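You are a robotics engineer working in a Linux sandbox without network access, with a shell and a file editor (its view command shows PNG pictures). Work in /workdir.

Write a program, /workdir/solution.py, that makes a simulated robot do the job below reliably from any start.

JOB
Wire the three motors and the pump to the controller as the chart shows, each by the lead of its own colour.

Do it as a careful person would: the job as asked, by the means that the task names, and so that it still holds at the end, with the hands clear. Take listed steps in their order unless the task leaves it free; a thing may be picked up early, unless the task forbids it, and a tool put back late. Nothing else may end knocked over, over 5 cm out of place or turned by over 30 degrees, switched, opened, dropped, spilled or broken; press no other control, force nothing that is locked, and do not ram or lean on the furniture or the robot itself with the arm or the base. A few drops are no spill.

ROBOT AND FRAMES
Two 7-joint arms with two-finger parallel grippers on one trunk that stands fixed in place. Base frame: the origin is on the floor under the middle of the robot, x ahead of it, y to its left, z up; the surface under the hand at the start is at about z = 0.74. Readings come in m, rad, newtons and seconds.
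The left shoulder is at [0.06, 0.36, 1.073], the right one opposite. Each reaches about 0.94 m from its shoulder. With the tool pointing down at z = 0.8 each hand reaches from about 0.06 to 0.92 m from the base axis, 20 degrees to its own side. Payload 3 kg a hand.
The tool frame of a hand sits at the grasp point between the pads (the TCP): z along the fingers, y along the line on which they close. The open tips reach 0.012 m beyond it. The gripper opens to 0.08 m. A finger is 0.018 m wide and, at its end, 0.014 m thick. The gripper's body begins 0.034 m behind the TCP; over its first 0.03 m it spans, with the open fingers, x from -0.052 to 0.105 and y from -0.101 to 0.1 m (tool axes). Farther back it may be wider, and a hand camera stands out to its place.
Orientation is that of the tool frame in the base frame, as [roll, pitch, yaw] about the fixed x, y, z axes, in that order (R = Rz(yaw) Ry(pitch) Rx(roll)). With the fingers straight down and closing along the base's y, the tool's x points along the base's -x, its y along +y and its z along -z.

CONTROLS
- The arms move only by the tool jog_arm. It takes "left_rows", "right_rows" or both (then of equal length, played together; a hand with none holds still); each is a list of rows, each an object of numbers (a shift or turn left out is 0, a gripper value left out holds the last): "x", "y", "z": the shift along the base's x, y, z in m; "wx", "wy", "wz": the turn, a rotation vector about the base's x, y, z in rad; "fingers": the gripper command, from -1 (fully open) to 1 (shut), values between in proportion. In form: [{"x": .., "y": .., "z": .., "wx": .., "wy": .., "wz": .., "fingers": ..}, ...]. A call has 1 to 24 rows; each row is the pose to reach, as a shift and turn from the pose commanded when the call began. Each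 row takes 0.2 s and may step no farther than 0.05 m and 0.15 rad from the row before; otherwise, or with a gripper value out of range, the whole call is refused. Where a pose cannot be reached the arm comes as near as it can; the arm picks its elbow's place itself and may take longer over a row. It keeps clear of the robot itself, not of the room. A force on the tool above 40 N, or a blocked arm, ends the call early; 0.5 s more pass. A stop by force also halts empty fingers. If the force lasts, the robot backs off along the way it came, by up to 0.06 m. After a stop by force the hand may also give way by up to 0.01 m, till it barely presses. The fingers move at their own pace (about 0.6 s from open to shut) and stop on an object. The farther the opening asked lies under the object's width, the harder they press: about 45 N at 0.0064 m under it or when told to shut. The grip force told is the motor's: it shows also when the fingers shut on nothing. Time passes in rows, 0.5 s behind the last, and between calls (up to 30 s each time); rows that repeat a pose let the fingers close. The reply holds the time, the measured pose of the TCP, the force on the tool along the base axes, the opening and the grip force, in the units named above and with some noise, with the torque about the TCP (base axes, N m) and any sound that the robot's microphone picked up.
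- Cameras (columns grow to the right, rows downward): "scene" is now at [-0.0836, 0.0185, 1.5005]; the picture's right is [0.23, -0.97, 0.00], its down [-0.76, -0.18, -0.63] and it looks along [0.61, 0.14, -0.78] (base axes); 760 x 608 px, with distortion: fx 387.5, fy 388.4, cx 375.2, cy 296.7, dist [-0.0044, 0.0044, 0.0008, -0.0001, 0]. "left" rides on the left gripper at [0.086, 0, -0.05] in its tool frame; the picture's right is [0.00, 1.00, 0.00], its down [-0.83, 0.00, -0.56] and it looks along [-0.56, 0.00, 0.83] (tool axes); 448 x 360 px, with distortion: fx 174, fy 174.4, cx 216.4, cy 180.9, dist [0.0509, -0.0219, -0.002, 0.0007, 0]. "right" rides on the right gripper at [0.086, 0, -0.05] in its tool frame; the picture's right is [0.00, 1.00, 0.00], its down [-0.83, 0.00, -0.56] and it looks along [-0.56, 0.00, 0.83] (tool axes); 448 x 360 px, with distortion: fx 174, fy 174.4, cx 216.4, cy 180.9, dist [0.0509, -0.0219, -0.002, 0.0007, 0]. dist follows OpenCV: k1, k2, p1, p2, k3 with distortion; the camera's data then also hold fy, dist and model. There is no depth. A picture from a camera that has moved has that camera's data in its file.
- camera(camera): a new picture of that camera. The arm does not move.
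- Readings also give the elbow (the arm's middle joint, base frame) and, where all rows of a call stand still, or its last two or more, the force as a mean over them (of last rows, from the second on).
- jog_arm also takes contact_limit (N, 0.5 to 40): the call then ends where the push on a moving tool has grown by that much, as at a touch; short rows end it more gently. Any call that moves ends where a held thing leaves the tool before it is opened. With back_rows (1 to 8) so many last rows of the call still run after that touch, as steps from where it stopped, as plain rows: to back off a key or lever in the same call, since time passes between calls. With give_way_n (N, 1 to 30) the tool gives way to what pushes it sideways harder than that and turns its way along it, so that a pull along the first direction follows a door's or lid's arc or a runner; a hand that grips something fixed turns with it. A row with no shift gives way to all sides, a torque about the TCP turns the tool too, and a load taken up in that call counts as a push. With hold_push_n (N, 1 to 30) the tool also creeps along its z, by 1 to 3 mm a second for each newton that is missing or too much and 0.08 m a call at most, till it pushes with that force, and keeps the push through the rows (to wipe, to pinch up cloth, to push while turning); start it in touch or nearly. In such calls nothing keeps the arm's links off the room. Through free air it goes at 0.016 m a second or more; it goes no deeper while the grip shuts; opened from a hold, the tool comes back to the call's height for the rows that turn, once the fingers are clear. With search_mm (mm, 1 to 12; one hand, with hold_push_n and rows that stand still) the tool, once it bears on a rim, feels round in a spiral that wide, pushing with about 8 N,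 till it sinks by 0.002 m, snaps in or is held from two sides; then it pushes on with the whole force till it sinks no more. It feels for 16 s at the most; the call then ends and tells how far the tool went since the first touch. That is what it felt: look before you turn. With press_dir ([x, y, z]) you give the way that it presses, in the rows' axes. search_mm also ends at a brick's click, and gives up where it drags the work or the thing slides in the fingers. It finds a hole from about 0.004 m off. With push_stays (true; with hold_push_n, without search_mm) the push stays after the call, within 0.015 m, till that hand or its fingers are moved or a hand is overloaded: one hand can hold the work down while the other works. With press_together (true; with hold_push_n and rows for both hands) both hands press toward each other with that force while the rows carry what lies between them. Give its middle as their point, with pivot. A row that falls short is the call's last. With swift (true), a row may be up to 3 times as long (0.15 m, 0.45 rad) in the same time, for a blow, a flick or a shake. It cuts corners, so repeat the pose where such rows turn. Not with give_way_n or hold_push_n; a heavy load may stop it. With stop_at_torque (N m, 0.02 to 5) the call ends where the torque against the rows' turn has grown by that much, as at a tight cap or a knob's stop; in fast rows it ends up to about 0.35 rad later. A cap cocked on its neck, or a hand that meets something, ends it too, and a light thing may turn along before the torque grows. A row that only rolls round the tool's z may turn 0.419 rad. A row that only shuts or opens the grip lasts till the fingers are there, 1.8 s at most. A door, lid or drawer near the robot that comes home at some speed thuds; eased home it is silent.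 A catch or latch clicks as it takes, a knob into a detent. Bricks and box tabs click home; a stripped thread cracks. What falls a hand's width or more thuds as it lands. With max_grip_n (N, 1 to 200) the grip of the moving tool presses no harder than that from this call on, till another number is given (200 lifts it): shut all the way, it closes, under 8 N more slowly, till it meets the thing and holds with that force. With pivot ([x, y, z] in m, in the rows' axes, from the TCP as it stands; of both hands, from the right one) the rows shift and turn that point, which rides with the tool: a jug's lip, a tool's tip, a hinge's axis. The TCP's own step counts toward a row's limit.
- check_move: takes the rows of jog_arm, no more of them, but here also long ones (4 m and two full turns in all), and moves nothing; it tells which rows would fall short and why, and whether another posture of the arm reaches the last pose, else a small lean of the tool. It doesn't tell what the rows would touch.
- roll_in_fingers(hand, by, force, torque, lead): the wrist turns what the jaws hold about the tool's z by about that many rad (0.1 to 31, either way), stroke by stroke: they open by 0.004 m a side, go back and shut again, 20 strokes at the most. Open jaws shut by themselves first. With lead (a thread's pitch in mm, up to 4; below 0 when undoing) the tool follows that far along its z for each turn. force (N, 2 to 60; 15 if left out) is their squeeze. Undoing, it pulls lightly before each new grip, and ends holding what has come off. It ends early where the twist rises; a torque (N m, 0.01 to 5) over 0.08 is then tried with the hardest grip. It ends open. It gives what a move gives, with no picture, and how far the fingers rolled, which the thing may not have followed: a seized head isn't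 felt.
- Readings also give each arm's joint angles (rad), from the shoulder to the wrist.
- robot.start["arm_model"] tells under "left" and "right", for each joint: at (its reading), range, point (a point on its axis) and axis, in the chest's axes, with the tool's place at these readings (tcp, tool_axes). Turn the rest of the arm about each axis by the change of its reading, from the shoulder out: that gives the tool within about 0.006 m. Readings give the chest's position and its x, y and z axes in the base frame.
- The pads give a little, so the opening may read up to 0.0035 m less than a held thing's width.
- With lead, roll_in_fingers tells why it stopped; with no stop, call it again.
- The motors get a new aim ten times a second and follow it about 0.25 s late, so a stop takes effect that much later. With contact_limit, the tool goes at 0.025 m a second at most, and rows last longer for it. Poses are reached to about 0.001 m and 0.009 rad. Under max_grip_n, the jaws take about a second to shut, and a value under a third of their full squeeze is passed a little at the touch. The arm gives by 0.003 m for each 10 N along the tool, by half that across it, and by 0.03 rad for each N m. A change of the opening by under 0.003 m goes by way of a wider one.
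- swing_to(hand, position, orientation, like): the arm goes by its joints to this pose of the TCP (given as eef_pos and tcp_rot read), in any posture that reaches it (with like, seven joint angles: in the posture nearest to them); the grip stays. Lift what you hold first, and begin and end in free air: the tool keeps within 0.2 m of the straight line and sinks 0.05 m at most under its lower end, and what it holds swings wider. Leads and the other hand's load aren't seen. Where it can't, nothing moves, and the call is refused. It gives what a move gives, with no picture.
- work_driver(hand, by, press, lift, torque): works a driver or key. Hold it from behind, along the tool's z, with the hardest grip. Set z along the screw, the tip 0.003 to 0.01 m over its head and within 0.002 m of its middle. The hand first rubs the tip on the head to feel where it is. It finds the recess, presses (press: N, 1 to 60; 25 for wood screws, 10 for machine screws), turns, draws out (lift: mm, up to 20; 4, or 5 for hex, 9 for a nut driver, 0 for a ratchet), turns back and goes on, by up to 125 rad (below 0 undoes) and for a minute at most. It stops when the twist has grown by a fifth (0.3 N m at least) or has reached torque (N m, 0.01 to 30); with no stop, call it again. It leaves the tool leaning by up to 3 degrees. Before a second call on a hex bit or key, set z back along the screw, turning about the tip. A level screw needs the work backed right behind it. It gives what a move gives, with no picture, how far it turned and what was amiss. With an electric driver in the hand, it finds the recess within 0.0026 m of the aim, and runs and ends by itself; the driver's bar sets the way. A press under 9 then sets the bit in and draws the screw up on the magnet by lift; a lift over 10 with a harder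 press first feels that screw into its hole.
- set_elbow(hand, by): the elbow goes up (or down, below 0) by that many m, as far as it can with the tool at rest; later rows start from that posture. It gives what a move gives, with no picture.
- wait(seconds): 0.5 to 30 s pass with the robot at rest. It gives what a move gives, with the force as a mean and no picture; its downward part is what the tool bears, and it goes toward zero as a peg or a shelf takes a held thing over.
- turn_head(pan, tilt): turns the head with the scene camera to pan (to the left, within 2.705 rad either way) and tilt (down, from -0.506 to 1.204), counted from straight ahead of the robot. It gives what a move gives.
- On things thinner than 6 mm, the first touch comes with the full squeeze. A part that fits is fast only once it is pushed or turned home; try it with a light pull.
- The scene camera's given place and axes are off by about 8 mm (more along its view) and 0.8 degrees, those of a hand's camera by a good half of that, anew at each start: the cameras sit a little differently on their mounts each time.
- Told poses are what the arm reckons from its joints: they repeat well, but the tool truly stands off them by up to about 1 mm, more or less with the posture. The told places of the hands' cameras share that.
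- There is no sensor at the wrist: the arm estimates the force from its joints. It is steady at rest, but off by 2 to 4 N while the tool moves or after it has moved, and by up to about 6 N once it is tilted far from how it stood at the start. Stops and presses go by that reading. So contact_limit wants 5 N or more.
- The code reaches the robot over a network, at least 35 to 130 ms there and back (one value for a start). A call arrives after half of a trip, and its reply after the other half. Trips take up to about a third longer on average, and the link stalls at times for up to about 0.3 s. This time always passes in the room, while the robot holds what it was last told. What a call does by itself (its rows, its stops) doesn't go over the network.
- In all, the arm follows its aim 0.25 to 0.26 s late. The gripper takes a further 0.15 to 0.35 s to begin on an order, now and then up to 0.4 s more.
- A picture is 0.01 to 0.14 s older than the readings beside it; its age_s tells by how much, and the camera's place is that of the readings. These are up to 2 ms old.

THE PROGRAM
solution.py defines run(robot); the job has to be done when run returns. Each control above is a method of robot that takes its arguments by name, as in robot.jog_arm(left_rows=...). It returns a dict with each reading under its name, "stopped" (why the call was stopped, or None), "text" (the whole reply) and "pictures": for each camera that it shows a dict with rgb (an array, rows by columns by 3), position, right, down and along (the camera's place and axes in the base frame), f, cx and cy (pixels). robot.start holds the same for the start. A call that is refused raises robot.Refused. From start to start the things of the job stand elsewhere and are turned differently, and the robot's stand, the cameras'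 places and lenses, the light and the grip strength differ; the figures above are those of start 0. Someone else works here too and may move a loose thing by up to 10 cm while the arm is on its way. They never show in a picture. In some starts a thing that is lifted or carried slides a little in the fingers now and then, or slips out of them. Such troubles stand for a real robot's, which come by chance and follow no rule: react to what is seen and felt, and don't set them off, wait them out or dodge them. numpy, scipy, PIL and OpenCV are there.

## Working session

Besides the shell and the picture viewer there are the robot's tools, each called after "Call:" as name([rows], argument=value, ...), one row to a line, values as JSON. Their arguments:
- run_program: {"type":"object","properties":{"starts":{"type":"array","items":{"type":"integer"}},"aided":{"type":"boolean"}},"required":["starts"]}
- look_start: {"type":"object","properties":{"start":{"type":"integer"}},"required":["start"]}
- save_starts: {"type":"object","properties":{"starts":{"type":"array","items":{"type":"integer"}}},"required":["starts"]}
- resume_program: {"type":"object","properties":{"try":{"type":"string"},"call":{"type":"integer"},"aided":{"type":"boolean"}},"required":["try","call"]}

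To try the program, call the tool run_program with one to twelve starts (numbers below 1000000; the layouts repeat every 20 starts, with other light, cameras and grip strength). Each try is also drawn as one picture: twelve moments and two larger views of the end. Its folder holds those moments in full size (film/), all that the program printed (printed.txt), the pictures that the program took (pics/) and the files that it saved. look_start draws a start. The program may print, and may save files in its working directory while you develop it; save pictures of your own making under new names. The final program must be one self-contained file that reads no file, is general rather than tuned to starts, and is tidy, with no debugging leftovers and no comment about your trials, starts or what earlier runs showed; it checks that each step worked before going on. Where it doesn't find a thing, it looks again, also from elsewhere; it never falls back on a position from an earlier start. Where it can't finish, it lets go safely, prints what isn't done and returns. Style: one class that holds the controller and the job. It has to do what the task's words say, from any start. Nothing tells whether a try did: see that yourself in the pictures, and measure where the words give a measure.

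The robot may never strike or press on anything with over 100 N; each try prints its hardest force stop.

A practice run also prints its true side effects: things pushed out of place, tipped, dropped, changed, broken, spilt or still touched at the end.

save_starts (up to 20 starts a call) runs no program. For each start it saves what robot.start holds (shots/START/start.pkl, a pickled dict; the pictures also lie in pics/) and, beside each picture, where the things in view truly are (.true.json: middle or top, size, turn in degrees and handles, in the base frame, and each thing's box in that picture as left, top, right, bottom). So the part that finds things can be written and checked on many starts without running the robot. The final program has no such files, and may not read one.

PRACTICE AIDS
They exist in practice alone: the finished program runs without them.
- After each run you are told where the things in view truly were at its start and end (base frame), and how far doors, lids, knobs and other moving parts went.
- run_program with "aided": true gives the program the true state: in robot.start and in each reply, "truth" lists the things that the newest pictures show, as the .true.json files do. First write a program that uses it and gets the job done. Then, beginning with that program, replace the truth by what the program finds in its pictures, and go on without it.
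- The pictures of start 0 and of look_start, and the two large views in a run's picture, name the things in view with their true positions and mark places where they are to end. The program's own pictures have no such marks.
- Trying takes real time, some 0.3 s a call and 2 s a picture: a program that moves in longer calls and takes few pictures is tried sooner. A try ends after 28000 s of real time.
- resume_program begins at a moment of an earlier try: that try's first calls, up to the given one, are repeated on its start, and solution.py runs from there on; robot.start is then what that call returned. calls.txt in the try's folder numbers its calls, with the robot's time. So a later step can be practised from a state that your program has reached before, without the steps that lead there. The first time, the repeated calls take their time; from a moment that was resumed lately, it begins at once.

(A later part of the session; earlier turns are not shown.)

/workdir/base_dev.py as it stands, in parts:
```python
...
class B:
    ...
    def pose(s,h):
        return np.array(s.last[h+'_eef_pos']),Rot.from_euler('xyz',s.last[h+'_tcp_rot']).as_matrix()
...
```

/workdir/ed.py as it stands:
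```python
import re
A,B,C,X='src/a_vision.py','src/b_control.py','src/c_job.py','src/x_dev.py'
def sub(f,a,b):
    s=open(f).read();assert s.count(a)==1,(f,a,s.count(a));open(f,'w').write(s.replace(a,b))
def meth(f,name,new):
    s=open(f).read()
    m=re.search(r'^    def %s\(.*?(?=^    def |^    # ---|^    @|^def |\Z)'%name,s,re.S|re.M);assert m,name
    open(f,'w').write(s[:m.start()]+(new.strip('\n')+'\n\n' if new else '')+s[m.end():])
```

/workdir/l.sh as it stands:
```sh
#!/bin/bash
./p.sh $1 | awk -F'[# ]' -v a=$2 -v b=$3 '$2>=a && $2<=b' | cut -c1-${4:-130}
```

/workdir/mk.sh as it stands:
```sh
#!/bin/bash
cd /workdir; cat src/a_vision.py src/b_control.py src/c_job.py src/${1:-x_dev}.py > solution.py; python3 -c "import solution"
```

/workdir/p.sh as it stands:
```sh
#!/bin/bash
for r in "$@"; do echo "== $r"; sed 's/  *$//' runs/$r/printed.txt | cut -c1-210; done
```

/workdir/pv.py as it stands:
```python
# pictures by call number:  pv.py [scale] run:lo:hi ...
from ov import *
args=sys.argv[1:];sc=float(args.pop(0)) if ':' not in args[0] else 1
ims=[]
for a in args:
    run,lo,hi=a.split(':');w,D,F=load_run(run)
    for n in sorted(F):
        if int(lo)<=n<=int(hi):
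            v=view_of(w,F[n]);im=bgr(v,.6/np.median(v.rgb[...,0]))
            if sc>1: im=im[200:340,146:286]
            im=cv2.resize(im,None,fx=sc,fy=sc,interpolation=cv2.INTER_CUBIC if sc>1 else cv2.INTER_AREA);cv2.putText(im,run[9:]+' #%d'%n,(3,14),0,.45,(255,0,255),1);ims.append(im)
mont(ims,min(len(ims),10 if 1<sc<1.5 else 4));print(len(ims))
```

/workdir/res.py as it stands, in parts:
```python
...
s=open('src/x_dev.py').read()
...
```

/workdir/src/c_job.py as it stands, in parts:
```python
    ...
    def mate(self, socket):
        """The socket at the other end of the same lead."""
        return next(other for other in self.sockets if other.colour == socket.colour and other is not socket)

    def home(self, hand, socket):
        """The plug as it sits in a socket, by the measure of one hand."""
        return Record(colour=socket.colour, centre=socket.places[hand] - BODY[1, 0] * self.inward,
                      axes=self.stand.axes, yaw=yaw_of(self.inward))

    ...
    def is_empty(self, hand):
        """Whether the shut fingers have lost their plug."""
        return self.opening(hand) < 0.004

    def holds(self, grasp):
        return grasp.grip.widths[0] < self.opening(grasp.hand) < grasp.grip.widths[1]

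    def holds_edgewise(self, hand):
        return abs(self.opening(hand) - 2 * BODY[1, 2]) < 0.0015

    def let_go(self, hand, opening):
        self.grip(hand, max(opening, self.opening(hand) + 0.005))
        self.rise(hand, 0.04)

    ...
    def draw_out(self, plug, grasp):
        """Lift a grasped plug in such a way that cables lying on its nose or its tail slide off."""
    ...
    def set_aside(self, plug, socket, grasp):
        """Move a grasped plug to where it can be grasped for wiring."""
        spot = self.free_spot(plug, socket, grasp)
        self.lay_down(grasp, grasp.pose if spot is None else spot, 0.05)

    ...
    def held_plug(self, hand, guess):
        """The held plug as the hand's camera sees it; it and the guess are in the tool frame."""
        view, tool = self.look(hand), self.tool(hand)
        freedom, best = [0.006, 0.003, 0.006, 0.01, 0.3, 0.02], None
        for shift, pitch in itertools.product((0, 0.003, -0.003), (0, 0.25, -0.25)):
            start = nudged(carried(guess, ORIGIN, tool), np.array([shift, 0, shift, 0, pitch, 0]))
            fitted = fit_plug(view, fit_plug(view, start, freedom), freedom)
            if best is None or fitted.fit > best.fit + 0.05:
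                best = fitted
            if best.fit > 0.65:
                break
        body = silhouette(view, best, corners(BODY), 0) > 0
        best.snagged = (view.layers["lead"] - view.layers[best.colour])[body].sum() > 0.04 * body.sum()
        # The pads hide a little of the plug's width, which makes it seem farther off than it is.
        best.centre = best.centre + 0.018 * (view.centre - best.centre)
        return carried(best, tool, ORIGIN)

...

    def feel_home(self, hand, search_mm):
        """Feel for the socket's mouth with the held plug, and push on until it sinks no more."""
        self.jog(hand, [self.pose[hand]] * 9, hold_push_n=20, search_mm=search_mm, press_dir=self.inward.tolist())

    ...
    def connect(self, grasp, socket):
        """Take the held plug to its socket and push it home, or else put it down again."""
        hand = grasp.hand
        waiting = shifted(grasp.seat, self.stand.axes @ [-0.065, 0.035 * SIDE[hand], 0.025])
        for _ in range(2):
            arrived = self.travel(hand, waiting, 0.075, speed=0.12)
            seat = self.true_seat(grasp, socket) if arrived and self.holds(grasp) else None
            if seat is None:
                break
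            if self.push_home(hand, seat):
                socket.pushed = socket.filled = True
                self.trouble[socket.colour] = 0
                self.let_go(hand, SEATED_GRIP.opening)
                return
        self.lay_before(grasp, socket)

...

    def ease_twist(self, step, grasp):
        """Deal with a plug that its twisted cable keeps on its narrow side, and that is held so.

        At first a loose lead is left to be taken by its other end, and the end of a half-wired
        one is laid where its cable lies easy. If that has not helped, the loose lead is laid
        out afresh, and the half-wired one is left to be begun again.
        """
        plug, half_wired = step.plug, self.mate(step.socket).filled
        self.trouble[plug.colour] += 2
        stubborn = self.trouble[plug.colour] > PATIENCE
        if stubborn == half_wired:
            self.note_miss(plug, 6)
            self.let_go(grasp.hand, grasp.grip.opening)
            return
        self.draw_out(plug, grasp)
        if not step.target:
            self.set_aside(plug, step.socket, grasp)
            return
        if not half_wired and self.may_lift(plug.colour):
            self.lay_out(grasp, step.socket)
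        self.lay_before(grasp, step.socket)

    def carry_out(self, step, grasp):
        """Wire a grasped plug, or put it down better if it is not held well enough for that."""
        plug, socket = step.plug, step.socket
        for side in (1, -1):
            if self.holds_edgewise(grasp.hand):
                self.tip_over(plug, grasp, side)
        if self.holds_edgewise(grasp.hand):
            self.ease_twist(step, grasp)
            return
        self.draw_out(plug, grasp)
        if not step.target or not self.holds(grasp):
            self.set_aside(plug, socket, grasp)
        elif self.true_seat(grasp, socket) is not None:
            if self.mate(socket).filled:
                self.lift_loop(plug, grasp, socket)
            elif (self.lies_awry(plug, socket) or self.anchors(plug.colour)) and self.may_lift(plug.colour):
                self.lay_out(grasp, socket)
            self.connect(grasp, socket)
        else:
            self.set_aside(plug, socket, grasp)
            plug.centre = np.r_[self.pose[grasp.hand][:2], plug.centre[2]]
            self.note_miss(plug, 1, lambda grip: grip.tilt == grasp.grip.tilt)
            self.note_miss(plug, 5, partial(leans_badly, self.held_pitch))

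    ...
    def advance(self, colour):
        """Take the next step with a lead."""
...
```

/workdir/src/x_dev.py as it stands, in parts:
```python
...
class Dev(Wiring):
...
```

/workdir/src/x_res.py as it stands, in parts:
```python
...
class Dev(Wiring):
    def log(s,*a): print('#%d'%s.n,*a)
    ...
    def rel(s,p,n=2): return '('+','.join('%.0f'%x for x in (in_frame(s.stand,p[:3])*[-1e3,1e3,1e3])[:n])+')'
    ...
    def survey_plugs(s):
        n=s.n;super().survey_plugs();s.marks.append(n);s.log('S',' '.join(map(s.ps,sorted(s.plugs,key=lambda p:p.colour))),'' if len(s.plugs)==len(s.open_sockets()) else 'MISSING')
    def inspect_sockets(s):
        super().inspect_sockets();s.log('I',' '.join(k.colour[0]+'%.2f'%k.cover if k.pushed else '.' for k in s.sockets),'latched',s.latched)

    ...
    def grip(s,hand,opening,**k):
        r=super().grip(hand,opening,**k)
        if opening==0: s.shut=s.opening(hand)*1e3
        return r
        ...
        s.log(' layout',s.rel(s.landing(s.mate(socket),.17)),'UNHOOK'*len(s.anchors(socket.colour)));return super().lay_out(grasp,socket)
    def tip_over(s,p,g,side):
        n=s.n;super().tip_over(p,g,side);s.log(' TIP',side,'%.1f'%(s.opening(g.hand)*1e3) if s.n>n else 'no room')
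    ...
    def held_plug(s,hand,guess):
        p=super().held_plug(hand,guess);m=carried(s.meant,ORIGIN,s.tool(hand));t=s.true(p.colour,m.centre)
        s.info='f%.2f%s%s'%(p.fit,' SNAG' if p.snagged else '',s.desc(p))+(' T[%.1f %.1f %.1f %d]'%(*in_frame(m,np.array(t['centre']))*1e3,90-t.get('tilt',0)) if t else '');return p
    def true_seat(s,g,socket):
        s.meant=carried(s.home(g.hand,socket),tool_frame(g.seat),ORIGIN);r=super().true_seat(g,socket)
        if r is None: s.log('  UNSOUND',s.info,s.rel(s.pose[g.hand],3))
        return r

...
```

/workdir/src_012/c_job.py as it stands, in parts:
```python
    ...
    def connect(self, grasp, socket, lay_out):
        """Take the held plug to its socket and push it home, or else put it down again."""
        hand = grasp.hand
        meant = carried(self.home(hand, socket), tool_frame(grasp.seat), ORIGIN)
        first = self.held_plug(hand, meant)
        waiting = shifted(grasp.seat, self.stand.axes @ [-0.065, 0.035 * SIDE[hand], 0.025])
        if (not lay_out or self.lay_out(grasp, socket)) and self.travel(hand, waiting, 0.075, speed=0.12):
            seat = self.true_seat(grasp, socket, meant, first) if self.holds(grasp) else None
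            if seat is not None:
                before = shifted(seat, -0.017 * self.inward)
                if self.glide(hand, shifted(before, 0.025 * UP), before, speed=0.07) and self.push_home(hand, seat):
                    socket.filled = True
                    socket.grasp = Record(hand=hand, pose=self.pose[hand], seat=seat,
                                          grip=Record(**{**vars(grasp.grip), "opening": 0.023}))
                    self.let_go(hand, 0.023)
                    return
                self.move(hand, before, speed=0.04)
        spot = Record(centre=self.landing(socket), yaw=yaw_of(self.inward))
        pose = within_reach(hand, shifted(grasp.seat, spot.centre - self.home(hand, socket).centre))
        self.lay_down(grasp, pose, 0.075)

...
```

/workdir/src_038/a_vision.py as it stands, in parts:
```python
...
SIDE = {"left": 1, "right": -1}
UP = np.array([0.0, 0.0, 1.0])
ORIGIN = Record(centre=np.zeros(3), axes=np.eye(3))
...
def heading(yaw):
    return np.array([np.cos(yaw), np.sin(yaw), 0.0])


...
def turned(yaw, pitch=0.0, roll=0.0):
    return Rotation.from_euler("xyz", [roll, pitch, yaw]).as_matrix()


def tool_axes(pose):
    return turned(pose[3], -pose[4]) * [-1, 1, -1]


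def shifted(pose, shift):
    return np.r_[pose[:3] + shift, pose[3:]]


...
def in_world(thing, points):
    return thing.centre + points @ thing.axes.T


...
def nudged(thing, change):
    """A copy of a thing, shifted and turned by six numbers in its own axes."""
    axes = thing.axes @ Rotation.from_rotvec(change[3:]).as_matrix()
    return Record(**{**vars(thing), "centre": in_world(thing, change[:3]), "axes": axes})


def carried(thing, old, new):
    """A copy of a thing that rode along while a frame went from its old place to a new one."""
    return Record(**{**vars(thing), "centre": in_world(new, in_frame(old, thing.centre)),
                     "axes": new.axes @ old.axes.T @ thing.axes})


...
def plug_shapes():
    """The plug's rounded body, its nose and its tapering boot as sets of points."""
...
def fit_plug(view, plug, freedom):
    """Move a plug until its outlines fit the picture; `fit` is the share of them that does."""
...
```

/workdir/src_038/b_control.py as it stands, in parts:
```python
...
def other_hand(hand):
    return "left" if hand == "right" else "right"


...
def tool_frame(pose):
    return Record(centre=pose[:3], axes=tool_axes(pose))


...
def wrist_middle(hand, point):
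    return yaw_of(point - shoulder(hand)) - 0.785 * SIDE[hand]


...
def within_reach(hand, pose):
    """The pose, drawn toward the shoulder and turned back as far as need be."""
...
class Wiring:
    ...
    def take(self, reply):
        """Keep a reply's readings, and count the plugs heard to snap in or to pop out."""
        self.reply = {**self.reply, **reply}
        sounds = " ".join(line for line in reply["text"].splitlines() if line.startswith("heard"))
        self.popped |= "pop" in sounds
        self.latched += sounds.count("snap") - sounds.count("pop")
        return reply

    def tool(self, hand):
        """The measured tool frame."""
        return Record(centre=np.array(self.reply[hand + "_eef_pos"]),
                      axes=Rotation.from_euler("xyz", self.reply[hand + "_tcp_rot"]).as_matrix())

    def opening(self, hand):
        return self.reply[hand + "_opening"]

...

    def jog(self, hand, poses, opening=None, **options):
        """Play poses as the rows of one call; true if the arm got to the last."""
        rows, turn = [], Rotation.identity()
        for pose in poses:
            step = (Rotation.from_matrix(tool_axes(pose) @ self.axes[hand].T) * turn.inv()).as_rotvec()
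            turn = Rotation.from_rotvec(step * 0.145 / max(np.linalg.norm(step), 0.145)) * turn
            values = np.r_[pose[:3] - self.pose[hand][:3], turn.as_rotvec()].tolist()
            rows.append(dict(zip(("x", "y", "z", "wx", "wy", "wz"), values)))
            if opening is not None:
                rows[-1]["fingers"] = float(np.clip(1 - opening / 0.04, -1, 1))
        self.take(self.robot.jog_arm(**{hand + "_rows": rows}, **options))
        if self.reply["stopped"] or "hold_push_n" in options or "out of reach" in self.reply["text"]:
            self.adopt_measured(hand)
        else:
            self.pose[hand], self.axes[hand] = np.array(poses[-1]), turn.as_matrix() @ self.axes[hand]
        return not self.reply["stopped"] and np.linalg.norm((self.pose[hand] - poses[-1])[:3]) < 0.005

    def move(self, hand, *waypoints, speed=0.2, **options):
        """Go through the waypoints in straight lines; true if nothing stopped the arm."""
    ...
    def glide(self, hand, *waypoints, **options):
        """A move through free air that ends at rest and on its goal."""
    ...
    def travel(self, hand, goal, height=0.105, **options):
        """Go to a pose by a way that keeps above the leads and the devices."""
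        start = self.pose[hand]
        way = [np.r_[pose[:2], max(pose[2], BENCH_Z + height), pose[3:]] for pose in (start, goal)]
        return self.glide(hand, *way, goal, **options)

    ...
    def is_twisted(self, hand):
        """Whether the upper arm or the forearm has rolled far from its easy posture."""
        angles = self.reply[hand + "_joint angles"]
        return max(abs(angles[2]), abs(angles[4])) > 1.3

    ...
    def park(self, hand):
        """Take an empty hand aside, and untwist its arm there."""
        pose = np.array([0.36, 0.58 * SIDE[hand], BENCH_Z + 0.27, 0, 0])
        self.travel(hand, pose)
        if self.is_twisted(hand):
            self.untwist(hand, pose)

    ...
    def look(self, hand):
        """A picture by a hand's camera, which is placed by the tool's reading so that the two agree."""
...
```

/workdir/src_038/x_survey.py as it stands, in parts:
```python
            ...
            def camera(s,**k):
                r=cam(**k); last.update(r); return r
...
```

Call:
resume_program(try="027_start120", call=634, aided=true)

```text
start 120: the program ran to its end; ended at 1147 s after 29 calls; force stops 0; side effects: ts green lead a is still touched; picture: runs/051_start120/film.png
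truly, at the start (base frame, m): red lead middle [0.493, 0.387, 0.743]; red plug middle [0.436, 0.263, 0.747], turned 170.0 degrees; red plug middle [0.464, 0.244, 0.748], turned 154.0 degrees; blue lead middle [0.591, -0.154, 0.742]; blue plug middle [0.543, -0.019, 0.747], turned 11.0 degrees; blue plug middle [0.587, -0.011, 0.747], turned 11.0 degrees; yellow lead middle [0.548, 0.271, 0.743]; yellow plug middle [0.61, 0.141, 0.747], turned -148.0 degrees; yellow plug middle [0.645, 0.168, 0.747], turned -145.0 degrees; green lead middle [0.41, 0.005, 0.741]; green plug middle [0.465, 0.137, 0.747], turned -32.0 degrees; green plug middle [0.503, 0.114, 0.747], turned -32.0 degrees
truly, at the end (base frame, m): red lead middle [0.579, 0.221, 0.763]; red plug middle [0.668, 0.128, 0.785], turned -89.0 degrees; red plug middle [0.668, 0.399, 0.785], turned -89.0 degrees; blue lead middle [0.547, 0.145, 0.749]; blue plug middle [0.667, 0.289, 0.784], turned -88.0 degrees; blue plug middle [0.648, -0.014, 0.747], turned -112.0 degrees; yellow lead middle [0.562, 0.092, 0.76]; yellow plug middle [0.668, -0.07, 0.785], turned -91.0 degrees; yellow plug middle [0.668, 0.164, 0.785], turned -91.0 degrees; green lead middle [0.525, 0.07, 0.761]; green plug middle [0.565, -0.114, 0.747], turned 56.0 degrees; green plug middle [0.668, 0.092, 0.786], turned -90.0 degrees; wiring chart middle [0.927, 0.138, 0.873], turned -79.0 degrees
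#29 1 (-0,18|-1) (-0,18|1) (3,21|4) (6,23|1) (9,22|1) (12,19|-2) (13,14|-1) up (12,14|-2) (12,14|-1) (12,14|-1) 0.0175
#29 end
```

```bash
cd /workdir && ./l.sh 038_start188 55 700 170 | grep -v SWING; python3 ov.py 038_start188:140:520
```

```text
#63 stand [0.629 0.111 0.74 ] 0.16 L-R [-0.3  0.7 -0.6]
#66 S b(73,-39)66 b(31,-54)70 g(153,-131)84 g(196,-126)84 r(185,44)-118 r(223,65)-122 y(29,114)-82 y(72,111)-88
#79  grasp g R t0 ti0.18 c0.0 (155,-136) 17.5
#88   push [1.6 -0.2 0.4] f0.77[0.5 0.2 -0.1 -0] q -0.3 0.4
#96 S b(31,-56)66 b(72,-40)66 g(203,-142)56 r(184,43)-118 r(223,64)-122 y(29,114)-82 y(72,110)-88
#102  grasp g R t0 ti0.18 c0.0 (207,-146) 17.4
#115   push [0.6 0.1 -1.6] f0.64[0.3 -0.3 -1.2 4] q 0.1 -0.4
#122 S b(31,-56)64 b(73,-40)66 r(184,43)-118 r(222,64)-122 y(28,114)-82 y(71,110)-88
#133  grasp r L t0 ti0.18 c0.0 (182,47) 17.5
#142   push [1.3 0.4 0.6] f0.70[-2.3 0.1 0.4 0] q -2.5 -1.0
#154 S b(32,-55)68 b(74,-40)64 r(216,78)-124 y(30,114)-82 y(73,111)-86
#162  grasp y L t90 ti0.00 fl11 op38 c2.0 (73,111) 23.0
#164  lay (135,96)
#172 S b(31,-55)68 b(74,-40)66 r(217,76)-122 y(133,95)-112 y(29,113)-84
#185  grasp y R t180 s0.30 ti-0.30 c2.8 (131,101) 17.5
#187  layout (170,14) UNHOOK
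#202   push [-0.0 -0.7 -0.3] f0.80[0.8 -0.0 0.3 3] q 0.1 -0.9
#213 S b(31,-56)66 b(73,-40)66 r(264,90)-170 y(169,-62)-20
#223  grasp y R t0 ti0.18 c0.0 (173,-59) 13.5
#224  lay (145,54)
#240 S b(31,-56)72 b(73,-41)62 r(264,91)-170 y(141,58)2
#248  grasp y R t0 ti0.18 c0.0 (143,56) 13.5
#262 S b(31,-55)66 b(72,-41)62 r(264,90)-170 y(140,59)8
#262  UNPLUG yellow
#267  grasp y R t0 ti0.18 op23 c0.0 (17,-179) 17.4
#268    ~ None ['heard: pop'] (31,-179,54)
#269  layout (190,-99)
#281   push [0.5 -0.4 -1.6] f0.52[-0.2 -0.0 -1.0 3] q -0.3 0.1
#297 I g1.37 . . g1.38 . y1.15 . r1.20 latched 4
#307 S b(32,-55)68 b(73,-40)62 r(264,91)-174/1.12 y(206,-115)-64
#317  grasp y R t0 ti0.05 fl5 c2.7 (206,-114) 13.5
#319  lay (144,-159)
#336 I g1.38 . . g1.26 . y1.21 . r1.24 latched 4
#350 S b(31,-55)68 b(81,-64)60 r(264,91)-174/1.15 y(144,-162)-18
#360  grasp y R t0 ti0.18 c0.0 (147,-161) 13.5
#371 S b(80,-64)62 b(32,-56)68 r(264,90)-170 y(145,-164)-22
#371  UNPLUG yellow
#375  grasp y R t0 ti0.18 op23 c0.0 (17,54) 17.3
#376    ~ None ['heard: pop'] (31,54,53)
#377  NOLIFT 1
#382   push [0.3 -0.4 0.4] f0.76[0.9 0.0 -1.2 -2] q 0.0 -0.2
#397 I g1.38 y1.12 . g1.23 . . . r1.25 latched 4
#417 S b(32,-55)68 b(77,-65)46 r(265,91)-174 y(159,-213)-136
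#423  grasp y L t0 ti0.05 fl5 c1.9 (158,-212) 13.5
#424    ~ None ['heard: pop'] (210,-259,88)
#424  lay (144,54)
#452 I g0.00 y1.13 . g1.28 . . . r1.23 latched 3
#459  grasp y R t0 ti0.18 op23 c0.0 (18,-290) FAILED 0.0
#469 S b(76,-65)50 b(32,-55)66 g(103,-326)-40 r(264,91)-170 y(144,24)0
#476  grasp y R t0 ti0.05 fl5 op28 c2.4 (147,24) 17.3
#485   push [-0.0 -0.1 0.5] f0.74[-2.0 -0.1 0.4 2] q 0.0 -0.1
#496 S b(76,-65)50 b(32,-55)66 g(103,-325)-44 r(264,91)-168
#504  grasp r L t0 ti0.18 c0.0 (261,92) 17.5
#513   push [0.0 -0.2 1.1] f0.80[-2.4 0.2 0.6 -1] q -0.9 1.1
#531 S b(77,-65)50 b(32,-56)72 g(104,-325)-44
#539  grasp g R t0 ti0.18 c0.0 (107,-324) 17.5
#546   push [1.9 -0.0 -0.4] f0.80[0.4 0.2 -0.5 -0] q 0.1 -0.3
#559 S b(76,-65)54 b(31,-56)72
#567  grasp b R t90 s0.18 ti-0.55 fl10 op38 c4.7 e-10 (76,-64) 32.4
#568  lay (122,-36)
#578 S b(134,-37)104 b(32,-56)66
#587  grasp b L t180 s-0.30 ti-0.30 c2.3 (135,-43) 17.5
#591  layout (190,-54)
#604   push [0.6 -0.1 -0.0] f0.84[3.4 -0.0 0.6 15] q -0.7 -0.7
#613 S b(158,-34)-46
#619  grasp b L t0 ti0.18 c0.0 (160,-30) 17.4
#628   push [2.2 -0.4 0.1] f0.73[1.7 0.2 -0.8 0] q -0.7 0.8
#649 I g1.43 y1.16 b1.49 g1.35 r1.20 y1.20 b1.48 r1.24 latched 8
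#650 end
12
```

View /workdir/v/z.png

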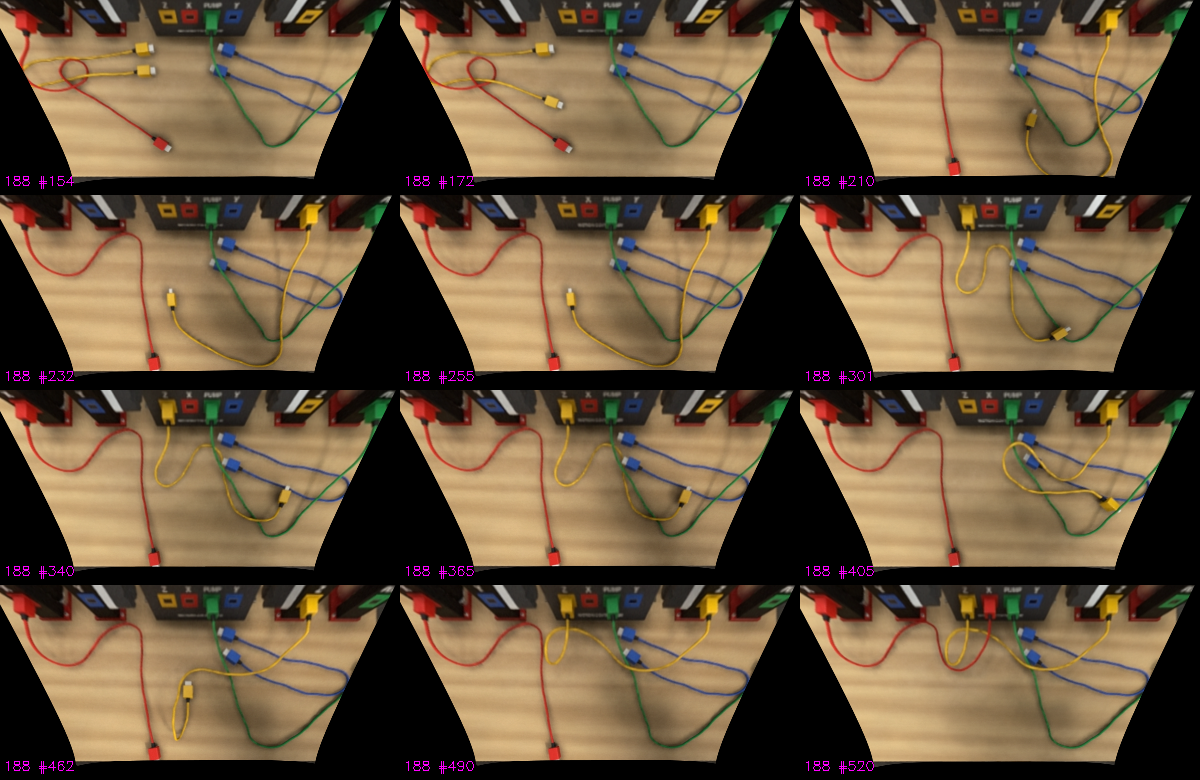

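```bash
cd /workdir && cat > /tmp/e.txt <<'E'
h=w.active;col='COL'
def T():
    r=w.robot.camera(camera=h)
    for t in r.get('truth',[]):
        if t['name']==col+' plug' and t['centre'][2]<.78:
            w.last=np.array(t['centre']);return '%s h%.0f t%d'%(w.rel(w.last),(t['foot_top_z'][1]-.74)*1e3,t.get('tilt',0))
p=w.pose[h].copy();w.log(p,wrist_middle(h,p[:3]))
for sg,secs in ((1,.5),(1,30),(-1,.5),(-1,30)):
    top=shifted(p,0.16*UP-0.06*heading(p[3]));tw=within_reach(h,top+[0,0,0,sg*3,0])
    w.move(h,top,tw);w.take(w.robot.wait(seconds=secs));T();w.glide(h,top,shifted(p,.02*UP+.01*heading(p[3])),speed=.1);w.move(h,p,contact_limit=8)
    w.let_go(h,0.04);o=T()
    p=shifted(p,(w.last-p[:3])*[1,1,0]-.004*heading(p[3]))
    w.move(h,shifted(p,.03*UP),p,contact_limit=8);w.grip(h,0);w.log(round(tw[3]-p[3],1),secs,o,w.opening(h))
    if w.opening(h)>.015: break
E
sed s/COL/yellow/ /tmp/e.txt | python3 res.py 038_start188 11111111 right
```

```text
(no output)
```

Call:
resume_program(try="038_start188", call=223, aided=true)

```text
start 188: the program ran to its end; ended at 509 s after 50 calls; force stops 0; side effects: ts yellow lead b is still touched; picture: runs/052_start188/film.png
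truly, at the start (base frame, m): red lead middle [0.493, 0.288, 0.743]; red plug middle [0.406, 0.175, 0.747], turned 151.0 degrees; red plug middle [0.445, 0.153, 0.747], turned 151.0 degrees; blue lead middle [0.528, -0.069, 0.742]; blue plug middle [0.557, 0.071, 0.747], turned -20.0 degrees; blue plug middle [0.598, 0.055, 0.747], turned -21.0 degrees; yellow lead middle [0.562, 0.362, 0.743]; yellow plug middle [0.557, 0.22, 0.747], turned -177.0 degrees; yellow plug middle [0.6, 0.223, 0.747], turned -173.0 degrees; green lead middle [0.436, -0.159, 0.742]; green plug middle [0.432, -0.016, 0.747], turned -7.0 degrees; green plug middle [0.476, -0.021, 0.747], turned -7.0 degrees
truly, at the end (base frame, m): red lead middle [0.54, 0.281, 0.75]; red plug middle [0.364, 0.201, 0.747], turned -81.0 degrees; red plug middle [0.618, 0.4, 0.785], turned -90.0 degrees; blue lead middle [0.528, -0.069, 0.742]; blue plug middle [0.557, 0.071, 0.747], turned -20.0 degrees; blue plug middle [0.598, 0.055, 0.747], turned -21.0 degrees; yellow lead middle [0.425, -0.048, 0.75]; yellow plug middle [0.46, 0.052, 0.749], turned -14.0 degrees; green lead middle [0.496, -0.045, 0.757]; green plug middle [0.618, 0.092, 0.784], turned -90.0 degrees; green plug middle [0.618, -0.18, 0.785], turned -90.0 degrees
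#1 [ 0.457  0.051  0.755 -0.346  0.183] 1.5879662642173185
#14 3.0 0.5 (170,-59) h18 t90 0.0135
#26 3.0 30 (170,-58) h18 t90 0.0135
#31    ~ touch  (174,-57,15)
#38 -0.8 0.5 (169,-58) h18 t90 0.0135
#50 -0.8 30 (169,-58) h19 t88 0.0136
#50 end
```

```bash
cd /workdir && grep -n "^def " src/a_vision.py | sed -n 10,60p; sed -n '/^def silhouette/,/^def mouth_cover/p' src/a_vision.py; sed -n '/^def carried/,/^def lattice/p' src/a_vision.py | head -30
```

```text
95:def nudged(thing, change):
101:def carried(thing, old, new):
107:def pitch_between(one, other):
111:def apart(one, other):
115:def bend_of(plug):
120:def box_distance(box, points):
124:def lattice(box, spacing):
132:def camera_frame(picture):
137:def project(view, points):
149:def ray(view, pixel):
154:def sample(image, pixels):
159:def ramp(value, zero, one):
163:def disc(size):
167:def wood_colour(rgb):
174:def colour_layers(rgb):
198:def silhouette(view, thing, shape, grow):
205:def outline(view, thing, shape):
219:def outline_hits(view, thing, shape, layer, reach, hidden=None):
245:def edge_misses(view, thing, hits):
249:def tempered(misses, scale):
254:def plug_shapes():
264:def fit_plug(view, plug, freedom):
288:def mouth_cover(view, plug):
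304:def plug_stencil(axes, sight, size):
323:def plan_of(view, colour, grid):
333:def match_plug(view, colour, near, span):
350:def find_plugs(view, grid):
365:def cable_runs(view, colour, grid):
381:def stray_cables(plug):
387:def find_crossings(view, grid):
405:def frame_blobs(view):
427:def between_fingers(views, tool):
439:def adjust(views, tool, sockets):
def silhouette(view, thing, shape, grow):
    """A mask of the picture where a convex part of a thing is, grown by so many pixels."""
    pixels = np.int32(np.round(8 * project(view, in_world(thing, shape))))
    mask = cv2.fillConvexPoly(np.zeros(view.rgb.shape[:2], np.uint8), cv2.convexHull(pixels), 1, shift=3)
    return np.float32(cv2.dilate(mask, np.ones((2 * grow + 1,) * 2, np.uint8)))


def outline(view, thing, shape):
    """Evenly spaced points on a convex part's outline, and its normals there in the picture."""
    pixels = project(view, in_world(thing, shape))
    hull = cv2.convexHull(np.float32(pixels), returnPoints=False).ravel()
    hull = np.r_[hull, hull[0]]
    edges = np.diff(pixels[hull], axis=0)
    lengths = np.linalg.norm(edges, axis=1) + 1e-9
    marks = np.r_[0, np.cumsum(lengths)]
    stops = np.linspace(0, marks[-1], int(np.clip(marks[-1] / 2, 8, 80)) + 2)[1:-1]
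    points = np.transpose([np.interp(stops, marks, column) for column in shape[hull].T])
    normals = edges[:, ::-1] * [1, -1] / lengths[:, None]
    return points, normals[np.searchsorted(marks, stops) - 1]


def outline_hits(view, thing, shape, layer, reach, hidden=None):
    """Where a layer of the picture has the edge that belongs to each point of an outline."""
    points, normals = outline(view, thing, shape)
    start = project(view, in_world(thing, points))
    shown = np.ones(len(start), bool) if hidden is None else sample(hidden, start[None])[0] < 0.5

    def across(image, steps):
        return sample(image, start[:, None] + steps[..., None] * normals[:, None])

    steps = np.arange(-reach, reach + 1.5, 0.25)
    inside = across(view.layers[layer], steps[None]) > 0.5
    gaps = np.where(inside[:, :-1] & ~inside[:, 1:], np.abs(steps[:-1] - 0.5), np.inf)
    offsets = steps[gaps.argmin(1)] - 0.25
    for _ in range(3):
        window = offsets[:, None] + np.linspace(-2, 2, 17)
        profile = across(view.rgb, window)
        outer = profile[:, -3:].mean(1, keepdims=True)
        contrast = profile[:, :3].mean(1, keepdims=True) - outer
        filled = ((profile - outer) * contrast).sum(2) / ((contrast ** 2).sum(2) + 1e-6)
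        offsets = offsets + 4.25 * (np.clip(filled, 0, 1).mean(1) - 0.5)
    hits = start + offsets[:, None] * normals
    found = shown & np.isfinite(gaps.min(1)) & (np.abs(offsets) < reach)
    found &= across(view.layers["seen"], window).min(1) > 0.99
    return Record(points=points[found], normals=normals[found], pixels=hits[found], tried=shown.sum())


def edge_misses(view, thing, hits):
    return ((project(view, in_world(thing, hits.points)) - hits.pixels) * hits.normals).sum(1)


def tempered(misses, scale):
    """Residuals in which outliers count for little."""
    return np.sign(misses) * np.sqrt(np.log1p((misses / scale) ** 2))


def plug_shapes():
    """The plug's rounded body, its nose and its tapering boot as sets of points."""
    rounding = np.array([way for way in itertools.product((-1, 0, 1), repeat=3) if any(way)])
    rounding = 0.0012 * rounding / np.linalg.norm(rounding, axis=1, keepdims=True)
    body = (corners(BODY - 0.0012 * np.sign(BODY))[:, None] + rounding).reshape(-1, 3)
    boot = [[x, radius * np.cos(angle), radius * np.sin(angle)]
            for x, radius in ((-0.012, 0.0038), (-0.021, 0.0026)) for angle in np.radians(range(0, 360, 30))]
    return body, corners(NOSE), np.array(boot)


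def fit_plug(view, plug, freedom):
    """Move a plug until its outlines fit the picture; `fit` is the share of them that does."""
    change, freedom = np.zeros(6), np.array(freedom)
    body, nose, boot = plug_shapes()
    parts = [(boot, "dark"), (body, plug.colour), (nose, "pale")]
    if in_frame(plug, view.centre)[0] > 0:
        parts.reverse()

    def misses(change, all_hits):
        moved = nudged(plug, change * freedom)
        return np.concatenate([edge_misses(view, moved, hits) for hits in all_hits])

    for reach in (5, 3, 1.5):
        moved = nudged(plug, change * freedom)
        all_hits, nearer = [], np.zeros_like(view.layers["seen"])
        for shape, layer in parts:
            all_hits.append(outline_hits(view, moved, shape, layer, reach, hidden=nearer))
            nearer += silhouette(view, moved, shape, 1)
        change = least_squares(lambda x: np.r_[tempered(misses(x, all_hits), reach / 2), x], change).x
    fitted = nudged(plug, change * freedom)
    fitted.fit = (np.abs(misses(change, all_hits)) < 0.8).sum() / sum(hits.tried for hits in all_hits)
    return fitted


def mouth_cover(view, plug):
def carried(thing, old, new):
    """A copy of a thing that rode along while a frame went from its old place to a new one."""
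    return Record(**{**vars(thing), "centre": in_world(new, in_frame(old, thing.centre)),
                     "axes": new.axes @ old.axes.T @ thing.axes})


def pitch_between(one, other):
    return Rotation.from_matrix(one.axes.T @ other.axes).as_rotvec()[1]


def apart(one, other):
    return np.linalg.norm(one.centre - other.centre)


def bend_of(plug):
    """About where the lead of a lying plug doubles back."""
    return plug.centre - LEAD_LENGTH / 2 * heading(plug.yaw)


def box_distance(box, points):
    return np.linalg.norm(points - np.clip(points, box[0], box[1]), axis=-1)


def lattice(box, spacing):
```

```bash
cd /workdir && grep -h "stand \[" runs/03[28]_*/printed.txt | cut -d'[' -f2 | cut -d']' -f1 | awk '{printf "%.2f,%.2f ", $1,$2}'; python3 - <<'E'
from ed import *
meth(C,'tip_over','')
meth(C,'ease_twist','')
meth(X,'tip_over','''    def turn_over(s,g,k):
        super().turn_over(g,k);s.log(' TURN','%.1f'%(s.opening(g.hand)*1e3),s.info)
''')
sub(B,'''    def jog(self, hand, poses, opening=None, **options):
        """Play poses as the rows of one call; true if the arm got to the last."""
        rows, turn = [], Rotation.identity()
        for pose in poses:
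            step = (Rotation.from_matrix(tool_axes(pose) @ self.axes[hand].T) * turn.inv()).as_rotvec()
''','''    def jog(self, hand, poses, opening=None, spin=0.0, **options):
        """Play poses, spun about the tool's own axis, as the rows of one call; true if the arm got to the last."""
        rows, turn = [], Rotation.identity()
        for pose in poses:
            step = (Rotation.from_matrix(tool_axes(pose) @ turned(spin) @ self.axes[hand].T) * turn.inv()).as_rotvec()
''')
sub(C,'''    def feel_home(self, hand, search_mm):''','''    def turn_over(self, grasp, socket):
        """Have the other hand give a quarter turn to a plug that its twisted cable kept on its narrow side."""
        hand, helper = grasp.hand, other_hand(grasp.hand)
        place = (socket.centre + self.mate(socket).centre) * [0.5, 0.25, 0.5] - 0.15 * self.inward + 0.09 * UP
        slope, yaw = 0.7, SIDE[helper] * np.pi / 2
        if not self.travel(hand, np.r_[place, yaw, grasp.grip.tilt + slope], speed=0.1):
            return
        flat = carried(self.home(hand, socket), tool_frame(grasp.seat), ORIGIN)
        plug = self.held_plug(hand, nudged(flat, np.array([0, 0, 0.002, np.pi / 2, 0, 0])))
        plug = carried(plug, ORIGIN, self.tool(hand))
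        taking = np.r_[in_world(plug, np.array([0.026, 0, 0])), -yaw, np.pi / 2 - slope]
        ready = shifted(taking, -0.03 * tool_axes(taking)[:, 2])
        if (self.glide(helper, shifted(ready, 0.1 * heading(yaw)), ready, opening=0.034)
                and self.move(helper, taking, contact_limit=8)):
            self.grip(helper, 0)
            if not self.is_empty(helper):
                self.grip(hand, 0.034)
                self.jog(helper, [taking] * 12, spin=np.pi / 2)
                self.grip(hand, 0)
                self.jog(helper, [taking], 0.034, spin=np.pi / 2)
        self.jog(helper, [ready] * 12)
        self.park(helper)

    def feel_home(self, hand, search_mm):''')
sub(C,'''        waiting = shifted(grasp.seat, self.stand.axes @ [-0.065, 0.035 * SIDE[hand], 0.025])
''','''        waiting = shifted(grasp.seat, self.stand.axes @ [-0.065, 0.035 * SIDE[hand], 0.025])
        if self.holds_edgewise(hand) and grasp.grip.turn == 0:
            self.turn_over(grasp, socket)
''')
sub(C,'''        for side in (1, -1):
            if self.holds_edgewise(grasp.hand):
                self.tip_over(plug, grasp, side)
        if self.holds_edgewise(grasp.hand):
            self.ease_twist(step, grasp)
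            return
        self.draw_out(plug, grasp)
        if not step.target or not self.holds(grasp):
            self.set_aside(plug, socket, grasp)
        elif self.true_seat(grasp, socket) is not None:
''','''        self.draw_out(plug, grasp)
        edgewise = self.holds_edgewise(grasp.hand)
        if not step.target or not (edgewise or self.holds(grasp)):
            self.set_aside(plug, socket, grasp)
        elif edgewise or self.true_seat(grasp, socket) is not None:
''')
sub(C,'''        freedom, best = [0.006, 0.003, 0.006, 0.01, 0.3, 0.02], None
        for shift, pitch in itertools.product((0, 0.003, -0.003), (0, 0.25, -0.25)):
            start = nudged(carried(guess, ORIGIN, tool), np.array([shift, 0, shift, 0, pitch, 0]))
''','''        freedom, best = [0.006, 0.003, 0.006, 0.01, 0.3, 0.02], None
        for shift, pitch in itertools.product((0, 0.003, -0.003), (0, 0.25, -0.25)):
            start = nudged(carried(guess, ORIGIN, tool), np.array([shift, 0, shift, 0, pitch, 0]))
''')
sub(A,'''def fit_plug(view, plug, freedom):
    """Move a plug until its outlines fit the picture; `fit` is the share of them that does."""
    change, freedom = np.zeros(6), np.array(freedom)
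    body, nose, boot = plug_shapes()
''','''def fit_plug(view, plug, freedom, roll=0.0):
    """Move a plug, rolled so far in its frame, until its outlines fit the picture; `fit` is the share that does."""
    change, freedom = np.zeros(6), np.array(freedom)
    body, nose, boot = (shape @ turned(0, 0, roll).T for shape in plug_shapes())
''')
sub(C,'''            fitted = fit_plug(view, fit_plug(view, start, freedom), freedom)
''','''            fitted = fit_plug(view, fit_plug(view, start, freedom, roll), freedom, roll)
''')
sub(C,'''        view, tool = self.look(hand), self.tool(hand)
''','''        view, tool, roll = self.look(hand), self.tool(hand), np.pi / 2 * self.holds_edgewise(hand)
''')
sub(C,'''        flat = carried(self.home(hand, socket), tool_frame(grasp.seat), ORIGIN)
        plug = self.held_plug(hand, nudged(flat, np.array([0, 0, 0.002, np.pi / 2, 0, 0])))
        plug = carried(plug, ORIGIN, self.tool(hand))
''','''        meant = carried(self.home(hand, socket), tool_frame(grasp.seat), ORIGIN)
        plug = carried(self.held_plug(hand, meant), ORIGIN, self.tool(hand))
''')
sub(X,"        p=super().held_plug(hand,guess);","        s.meant=guess;p=super().held_plug(hand,guess);")
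E
cat > /tmp/e.txt <<'E'
h=w.active;c='COL'
w.let_go(h,0.034);w.inspect_sockets()
for k in w.sockets: k.pushed=k.filled
gr=w.grip;to=w.turn_over
def g(hand,o):
    gr(hand,o);w.robot.camera(camera=w.active);w.log('  g',hand,o,w.opening(hand),np.round(w.reply[hand+'_contact_force']),np.round(w.reply[hand+'_joint angles'],1),np.round(w.reply[hand+'_elbow'],2))
def t(*a):
    w.grip=g;to(*a);w.grip=gr
w.turn_over=t
w.survey_plugs();w.advance(c)
E
sed s/COL/yellow/ /tmp/e.txt | python3 res.py 038_start188 11111111 right
```

```text
0.68,0.11 0.68,0.01 0.68,0.06 0.78,-0.04 0.63,0.06 0.73,0.06 0.78,0.01 0.68,0.06 0.63,0.11 0.68,0.06 0.78,0.01 0.58,0.11 0.58,0.01 0.68,0.06 0.73,-0.04 0.68,0.11 0.73,-0.04 0.58,-0.04 0.73,-0.09 0.68,0.01 0.68,0.11 0.63,0.11 0.78,0.01 0.68,0.11 
```

Call:
resume_program(try="038_start188", call=223, aided=true)

```text
start 188: the program ran to its end; ended at 464 s after 71 calls; force stops 0; side effects: none; picture: runs/053_start188/film.png
truly, at the start (base frame, m): red lead middle [0.493, 0.288, 0.743]; red plug middle [0.406, 0.175, 0.747], turned 151.0 degrees; red plug middle [0.445, 0.153, 0.747], turned 151.0 degrees; blue lead middle [0.528, -0.069, 0.742]; blue plug middle [0.557, 0.071, 0.747], turned -20.0 degrees; blue plug middle [0.598, 0.055, 0.747], turned -21.0 degrees; yellow lead middle [0.562, 0.362, 0.743]; yellow plug middle [0.557, 0.22, 0.747], turned -177.0 degrees; yellow plug middle [0.6, 0.223, 0.747], turned -173.0 degrees; green lead middle [0.436, -0.159, 0.742]; green plug middle [0.432, -0.016, 0.747], turned -7.0 degrees; green plug middle [0.476, -0.021, 0.747], turned -7.0 degrees
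truly, at the end (base frame, m): red lead middle [0.54, 0.281, 0.75]; red plug middle [0.364, 0.201, 0.747], turned -81.0 degrees; red plug middle [0.618, 0.4, 0.785], turned -90.0 degrees; blue lead middle [0.528, -0.069, 0.742]; blue plug middle [0.557, 0.071, 0.747], turned -20.0 degrees; blue plug middle [0.598, 0.055, 0.747], turned -21.0 degrees; yellow lead middle [0.496, 0.039, 0.763]; yellow plug middle [0.618, -0.07, 0.785], turned -90.0 degrees; yellow plug middle [0.618, 0.164, 0.785], turned 90.0 degrees; green lead middle [0.496, -0.045, 0.758]; green plug middle [0.618, 0.092, 0.784], turned -90.0 degrees; green plug middle [0.618, -0.18, 0.785], turned -90.0 degrees; wiring chart middle [0.938, 0.227, 0.873], turned -109.0 degrees
#28 I g1.34 y1.10 b0.24 g1.32 r0.01 y0.10 b0.00 r1.22 latched 8
#31 S b(32,-55)66 b(74,-40)66 r(265,90)-174 y(170,-60)-26 
#40  grasp y L t0 ti0.18 c0.0 (173,-58) 13.5
#51   g right 0 0.013 [ 2. -1.  1.] [ 2.4 -0.9 -1.9  2.5 -0.1 -0.  -1.3] [ 0.32 -0.48  1.24]
#53   g left 0.034 0.0335 [-3. -2.  5.] [ 0.4  0.3  0.2  2.4  1.6  0.7 -2.5] [0.21 0.29 1.35]
#56   g left 0 0.0175 [-3. -1.  4.] [ 0.4  0.3  0.2  2.4  1.6  0.7 -2.5] [0.21 0.29 1.35]
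#61  TURN 17.5 f0.62[-4.3 0.0 2.0 1] T[-2.8 0.4 1.6 -39]
#68   push [-0.3 0.1 0.8] f0.58[-4.2 0.2 1.7 0] T[-3.2 -0.6 1.3 0] q -0.6 0.8
#71 end
```

```bash
cd /workdir && python3 pv.py 053_start188:44:60; ls runs/053_start188/film; sed -n 44,60p runs/053_start188/calls.txt | tr '\n' ';'
```

```text
4
00_366s.png
01_366s.png
02_386s.png
03_386s.png
04_406s.png
05_406s.png
06_428s.png
07_428s.png
08_452s.png
09_452s.png
10_464s.png
11_464s.png
44 64.9 s wait;45 65.0 s camera;46 66.9 s jog_arm;47 68.0 s wait;48 68.7 s jog_arm;49 69.8 s wait;50 69.8 s camera;51 72.4 s jog_arm;52 73.4 s wait;53 74.2 s jog_arm;54 75.2 s wait;55 75.3 s camera;56 77.2 s jog_arm;57 78.3 s wait;58 78.3 s camera;59 80.9 s jog_arm;60 81.9 s wait;
```

View /workdir/v/z.png

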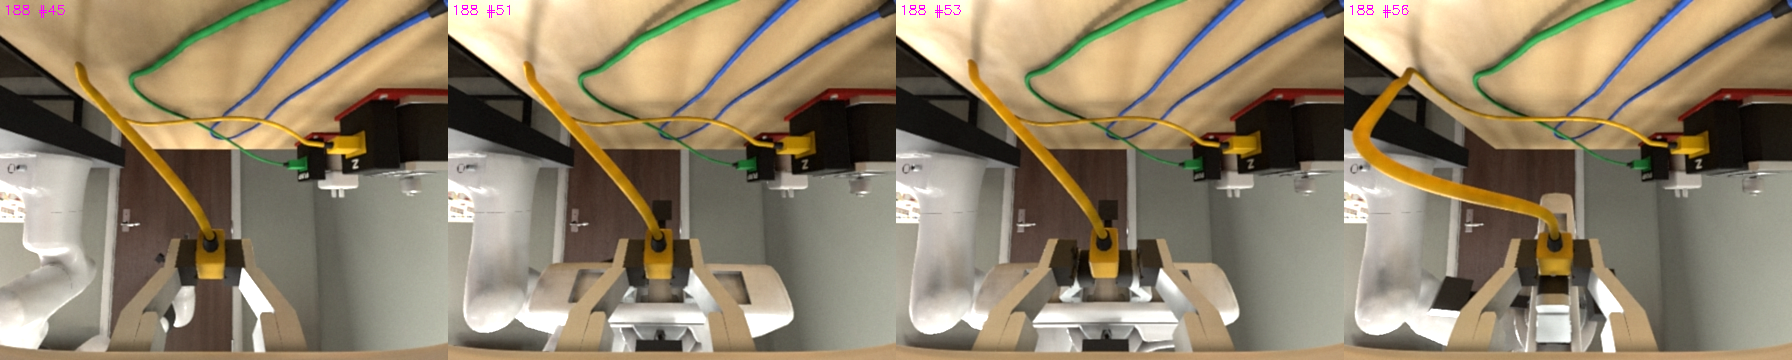

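View /workdir/runs/053_start188/film.png

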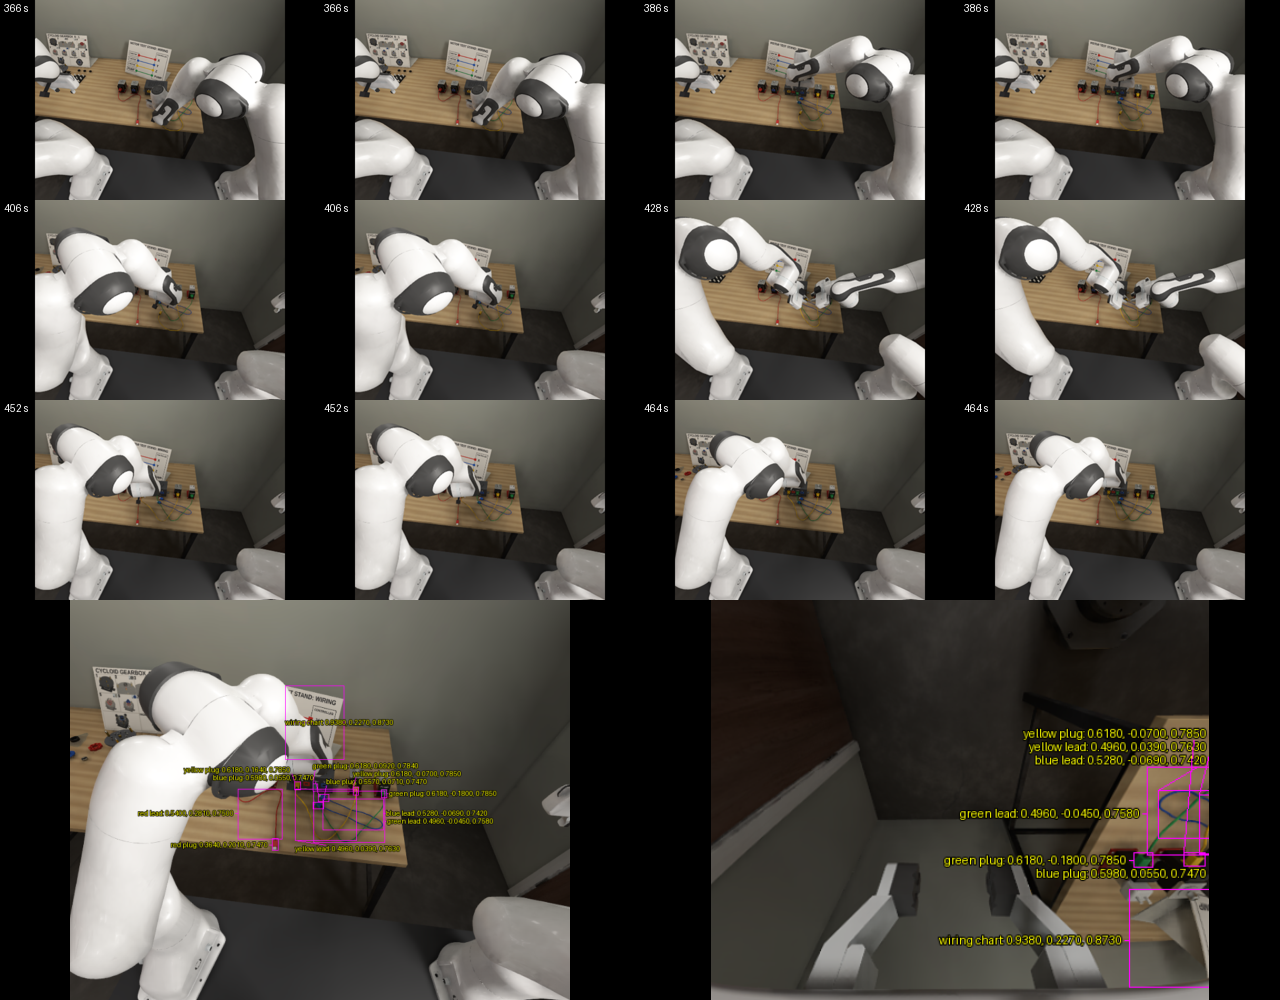

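```bash
cd /workdir && sed -i 's/np.array(\[0.026, 0, 0\])), -yaw/np.array([0.0275, 0, 0])), -yaw/' src/c_job.py && (cat src/x_dev.py; cat <<'E'

def run(robot):
    np.set_printoptions(precision=3,suppress=True,linewidth=200)
    w=Dev(robot)
    print([np.round(j['range'],1).tolist() for j in (robot.start['arm_model']['right']['joints'] if isinstance(robot.start['arm_model']['right'],dict) else robot.start['arm_model']['right'])])
    def err(h,p,spin=0):
        t=w.tool(h);return '%.1f/%.0f'%(np.linalg.norm(t.centre-p[:3])*1e3,np.degrees(Rotation.from_matrix(t.axes.T@tool_axes(p)@turned(spin)).magnitude()))
    w.park('left');w.park('right')
    for x,y in ((.63,.08),(.63,-.1),(.43,.13),(.43,-.1),(.53,0),(.58,-.12)):
      for hand in SIDE:
        helper=other_hand(hand);place=np.array([x,y,.875]);slope,yaw=.7,SIDE[helper]*np.pi/2;o=[]
        w.travel(hand,np.r_[x,y,.83,0,.18],opening=.014)
        p=np.r_[place,yaw,.18+slope];o+=[w.travel(hand,p,speed=.1),err(hand,p)]
        taking=np.r_[place+.0325*(np.cos(slope)*heading(yaw)+np.sin(slope)*UP),-yaw,np.pi/2-slope]
        ready=shifted(taking,-.03*tool_axes(taking)[:,2])
        o+=[w.glide(helper,shifted(ready,.1*heading(yaw)),ready,opening=.034),w.move(helper,taking,contact_limit=8),err(helper,taking)]
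        q=[np.round(w.reply[h+'_joint angles'],1) for h in (hand,helper)]
        o+=[w.jog(helper,[taking]*12,spin=np.pi/2),err(helper,taking,np.pi/2)]
        w.jog(helper,[ready]*12);w.park(helper);w.travel(hand,np.r_[x,y,.83,0,.18]);o+=[w.is_twisted(hand)];w.park(hand)
        w.log(x,y,hand,*o,*q)
E
) > src/x_ex2.py && ./mk.sh x_ex2
```

```text
(no output)
```

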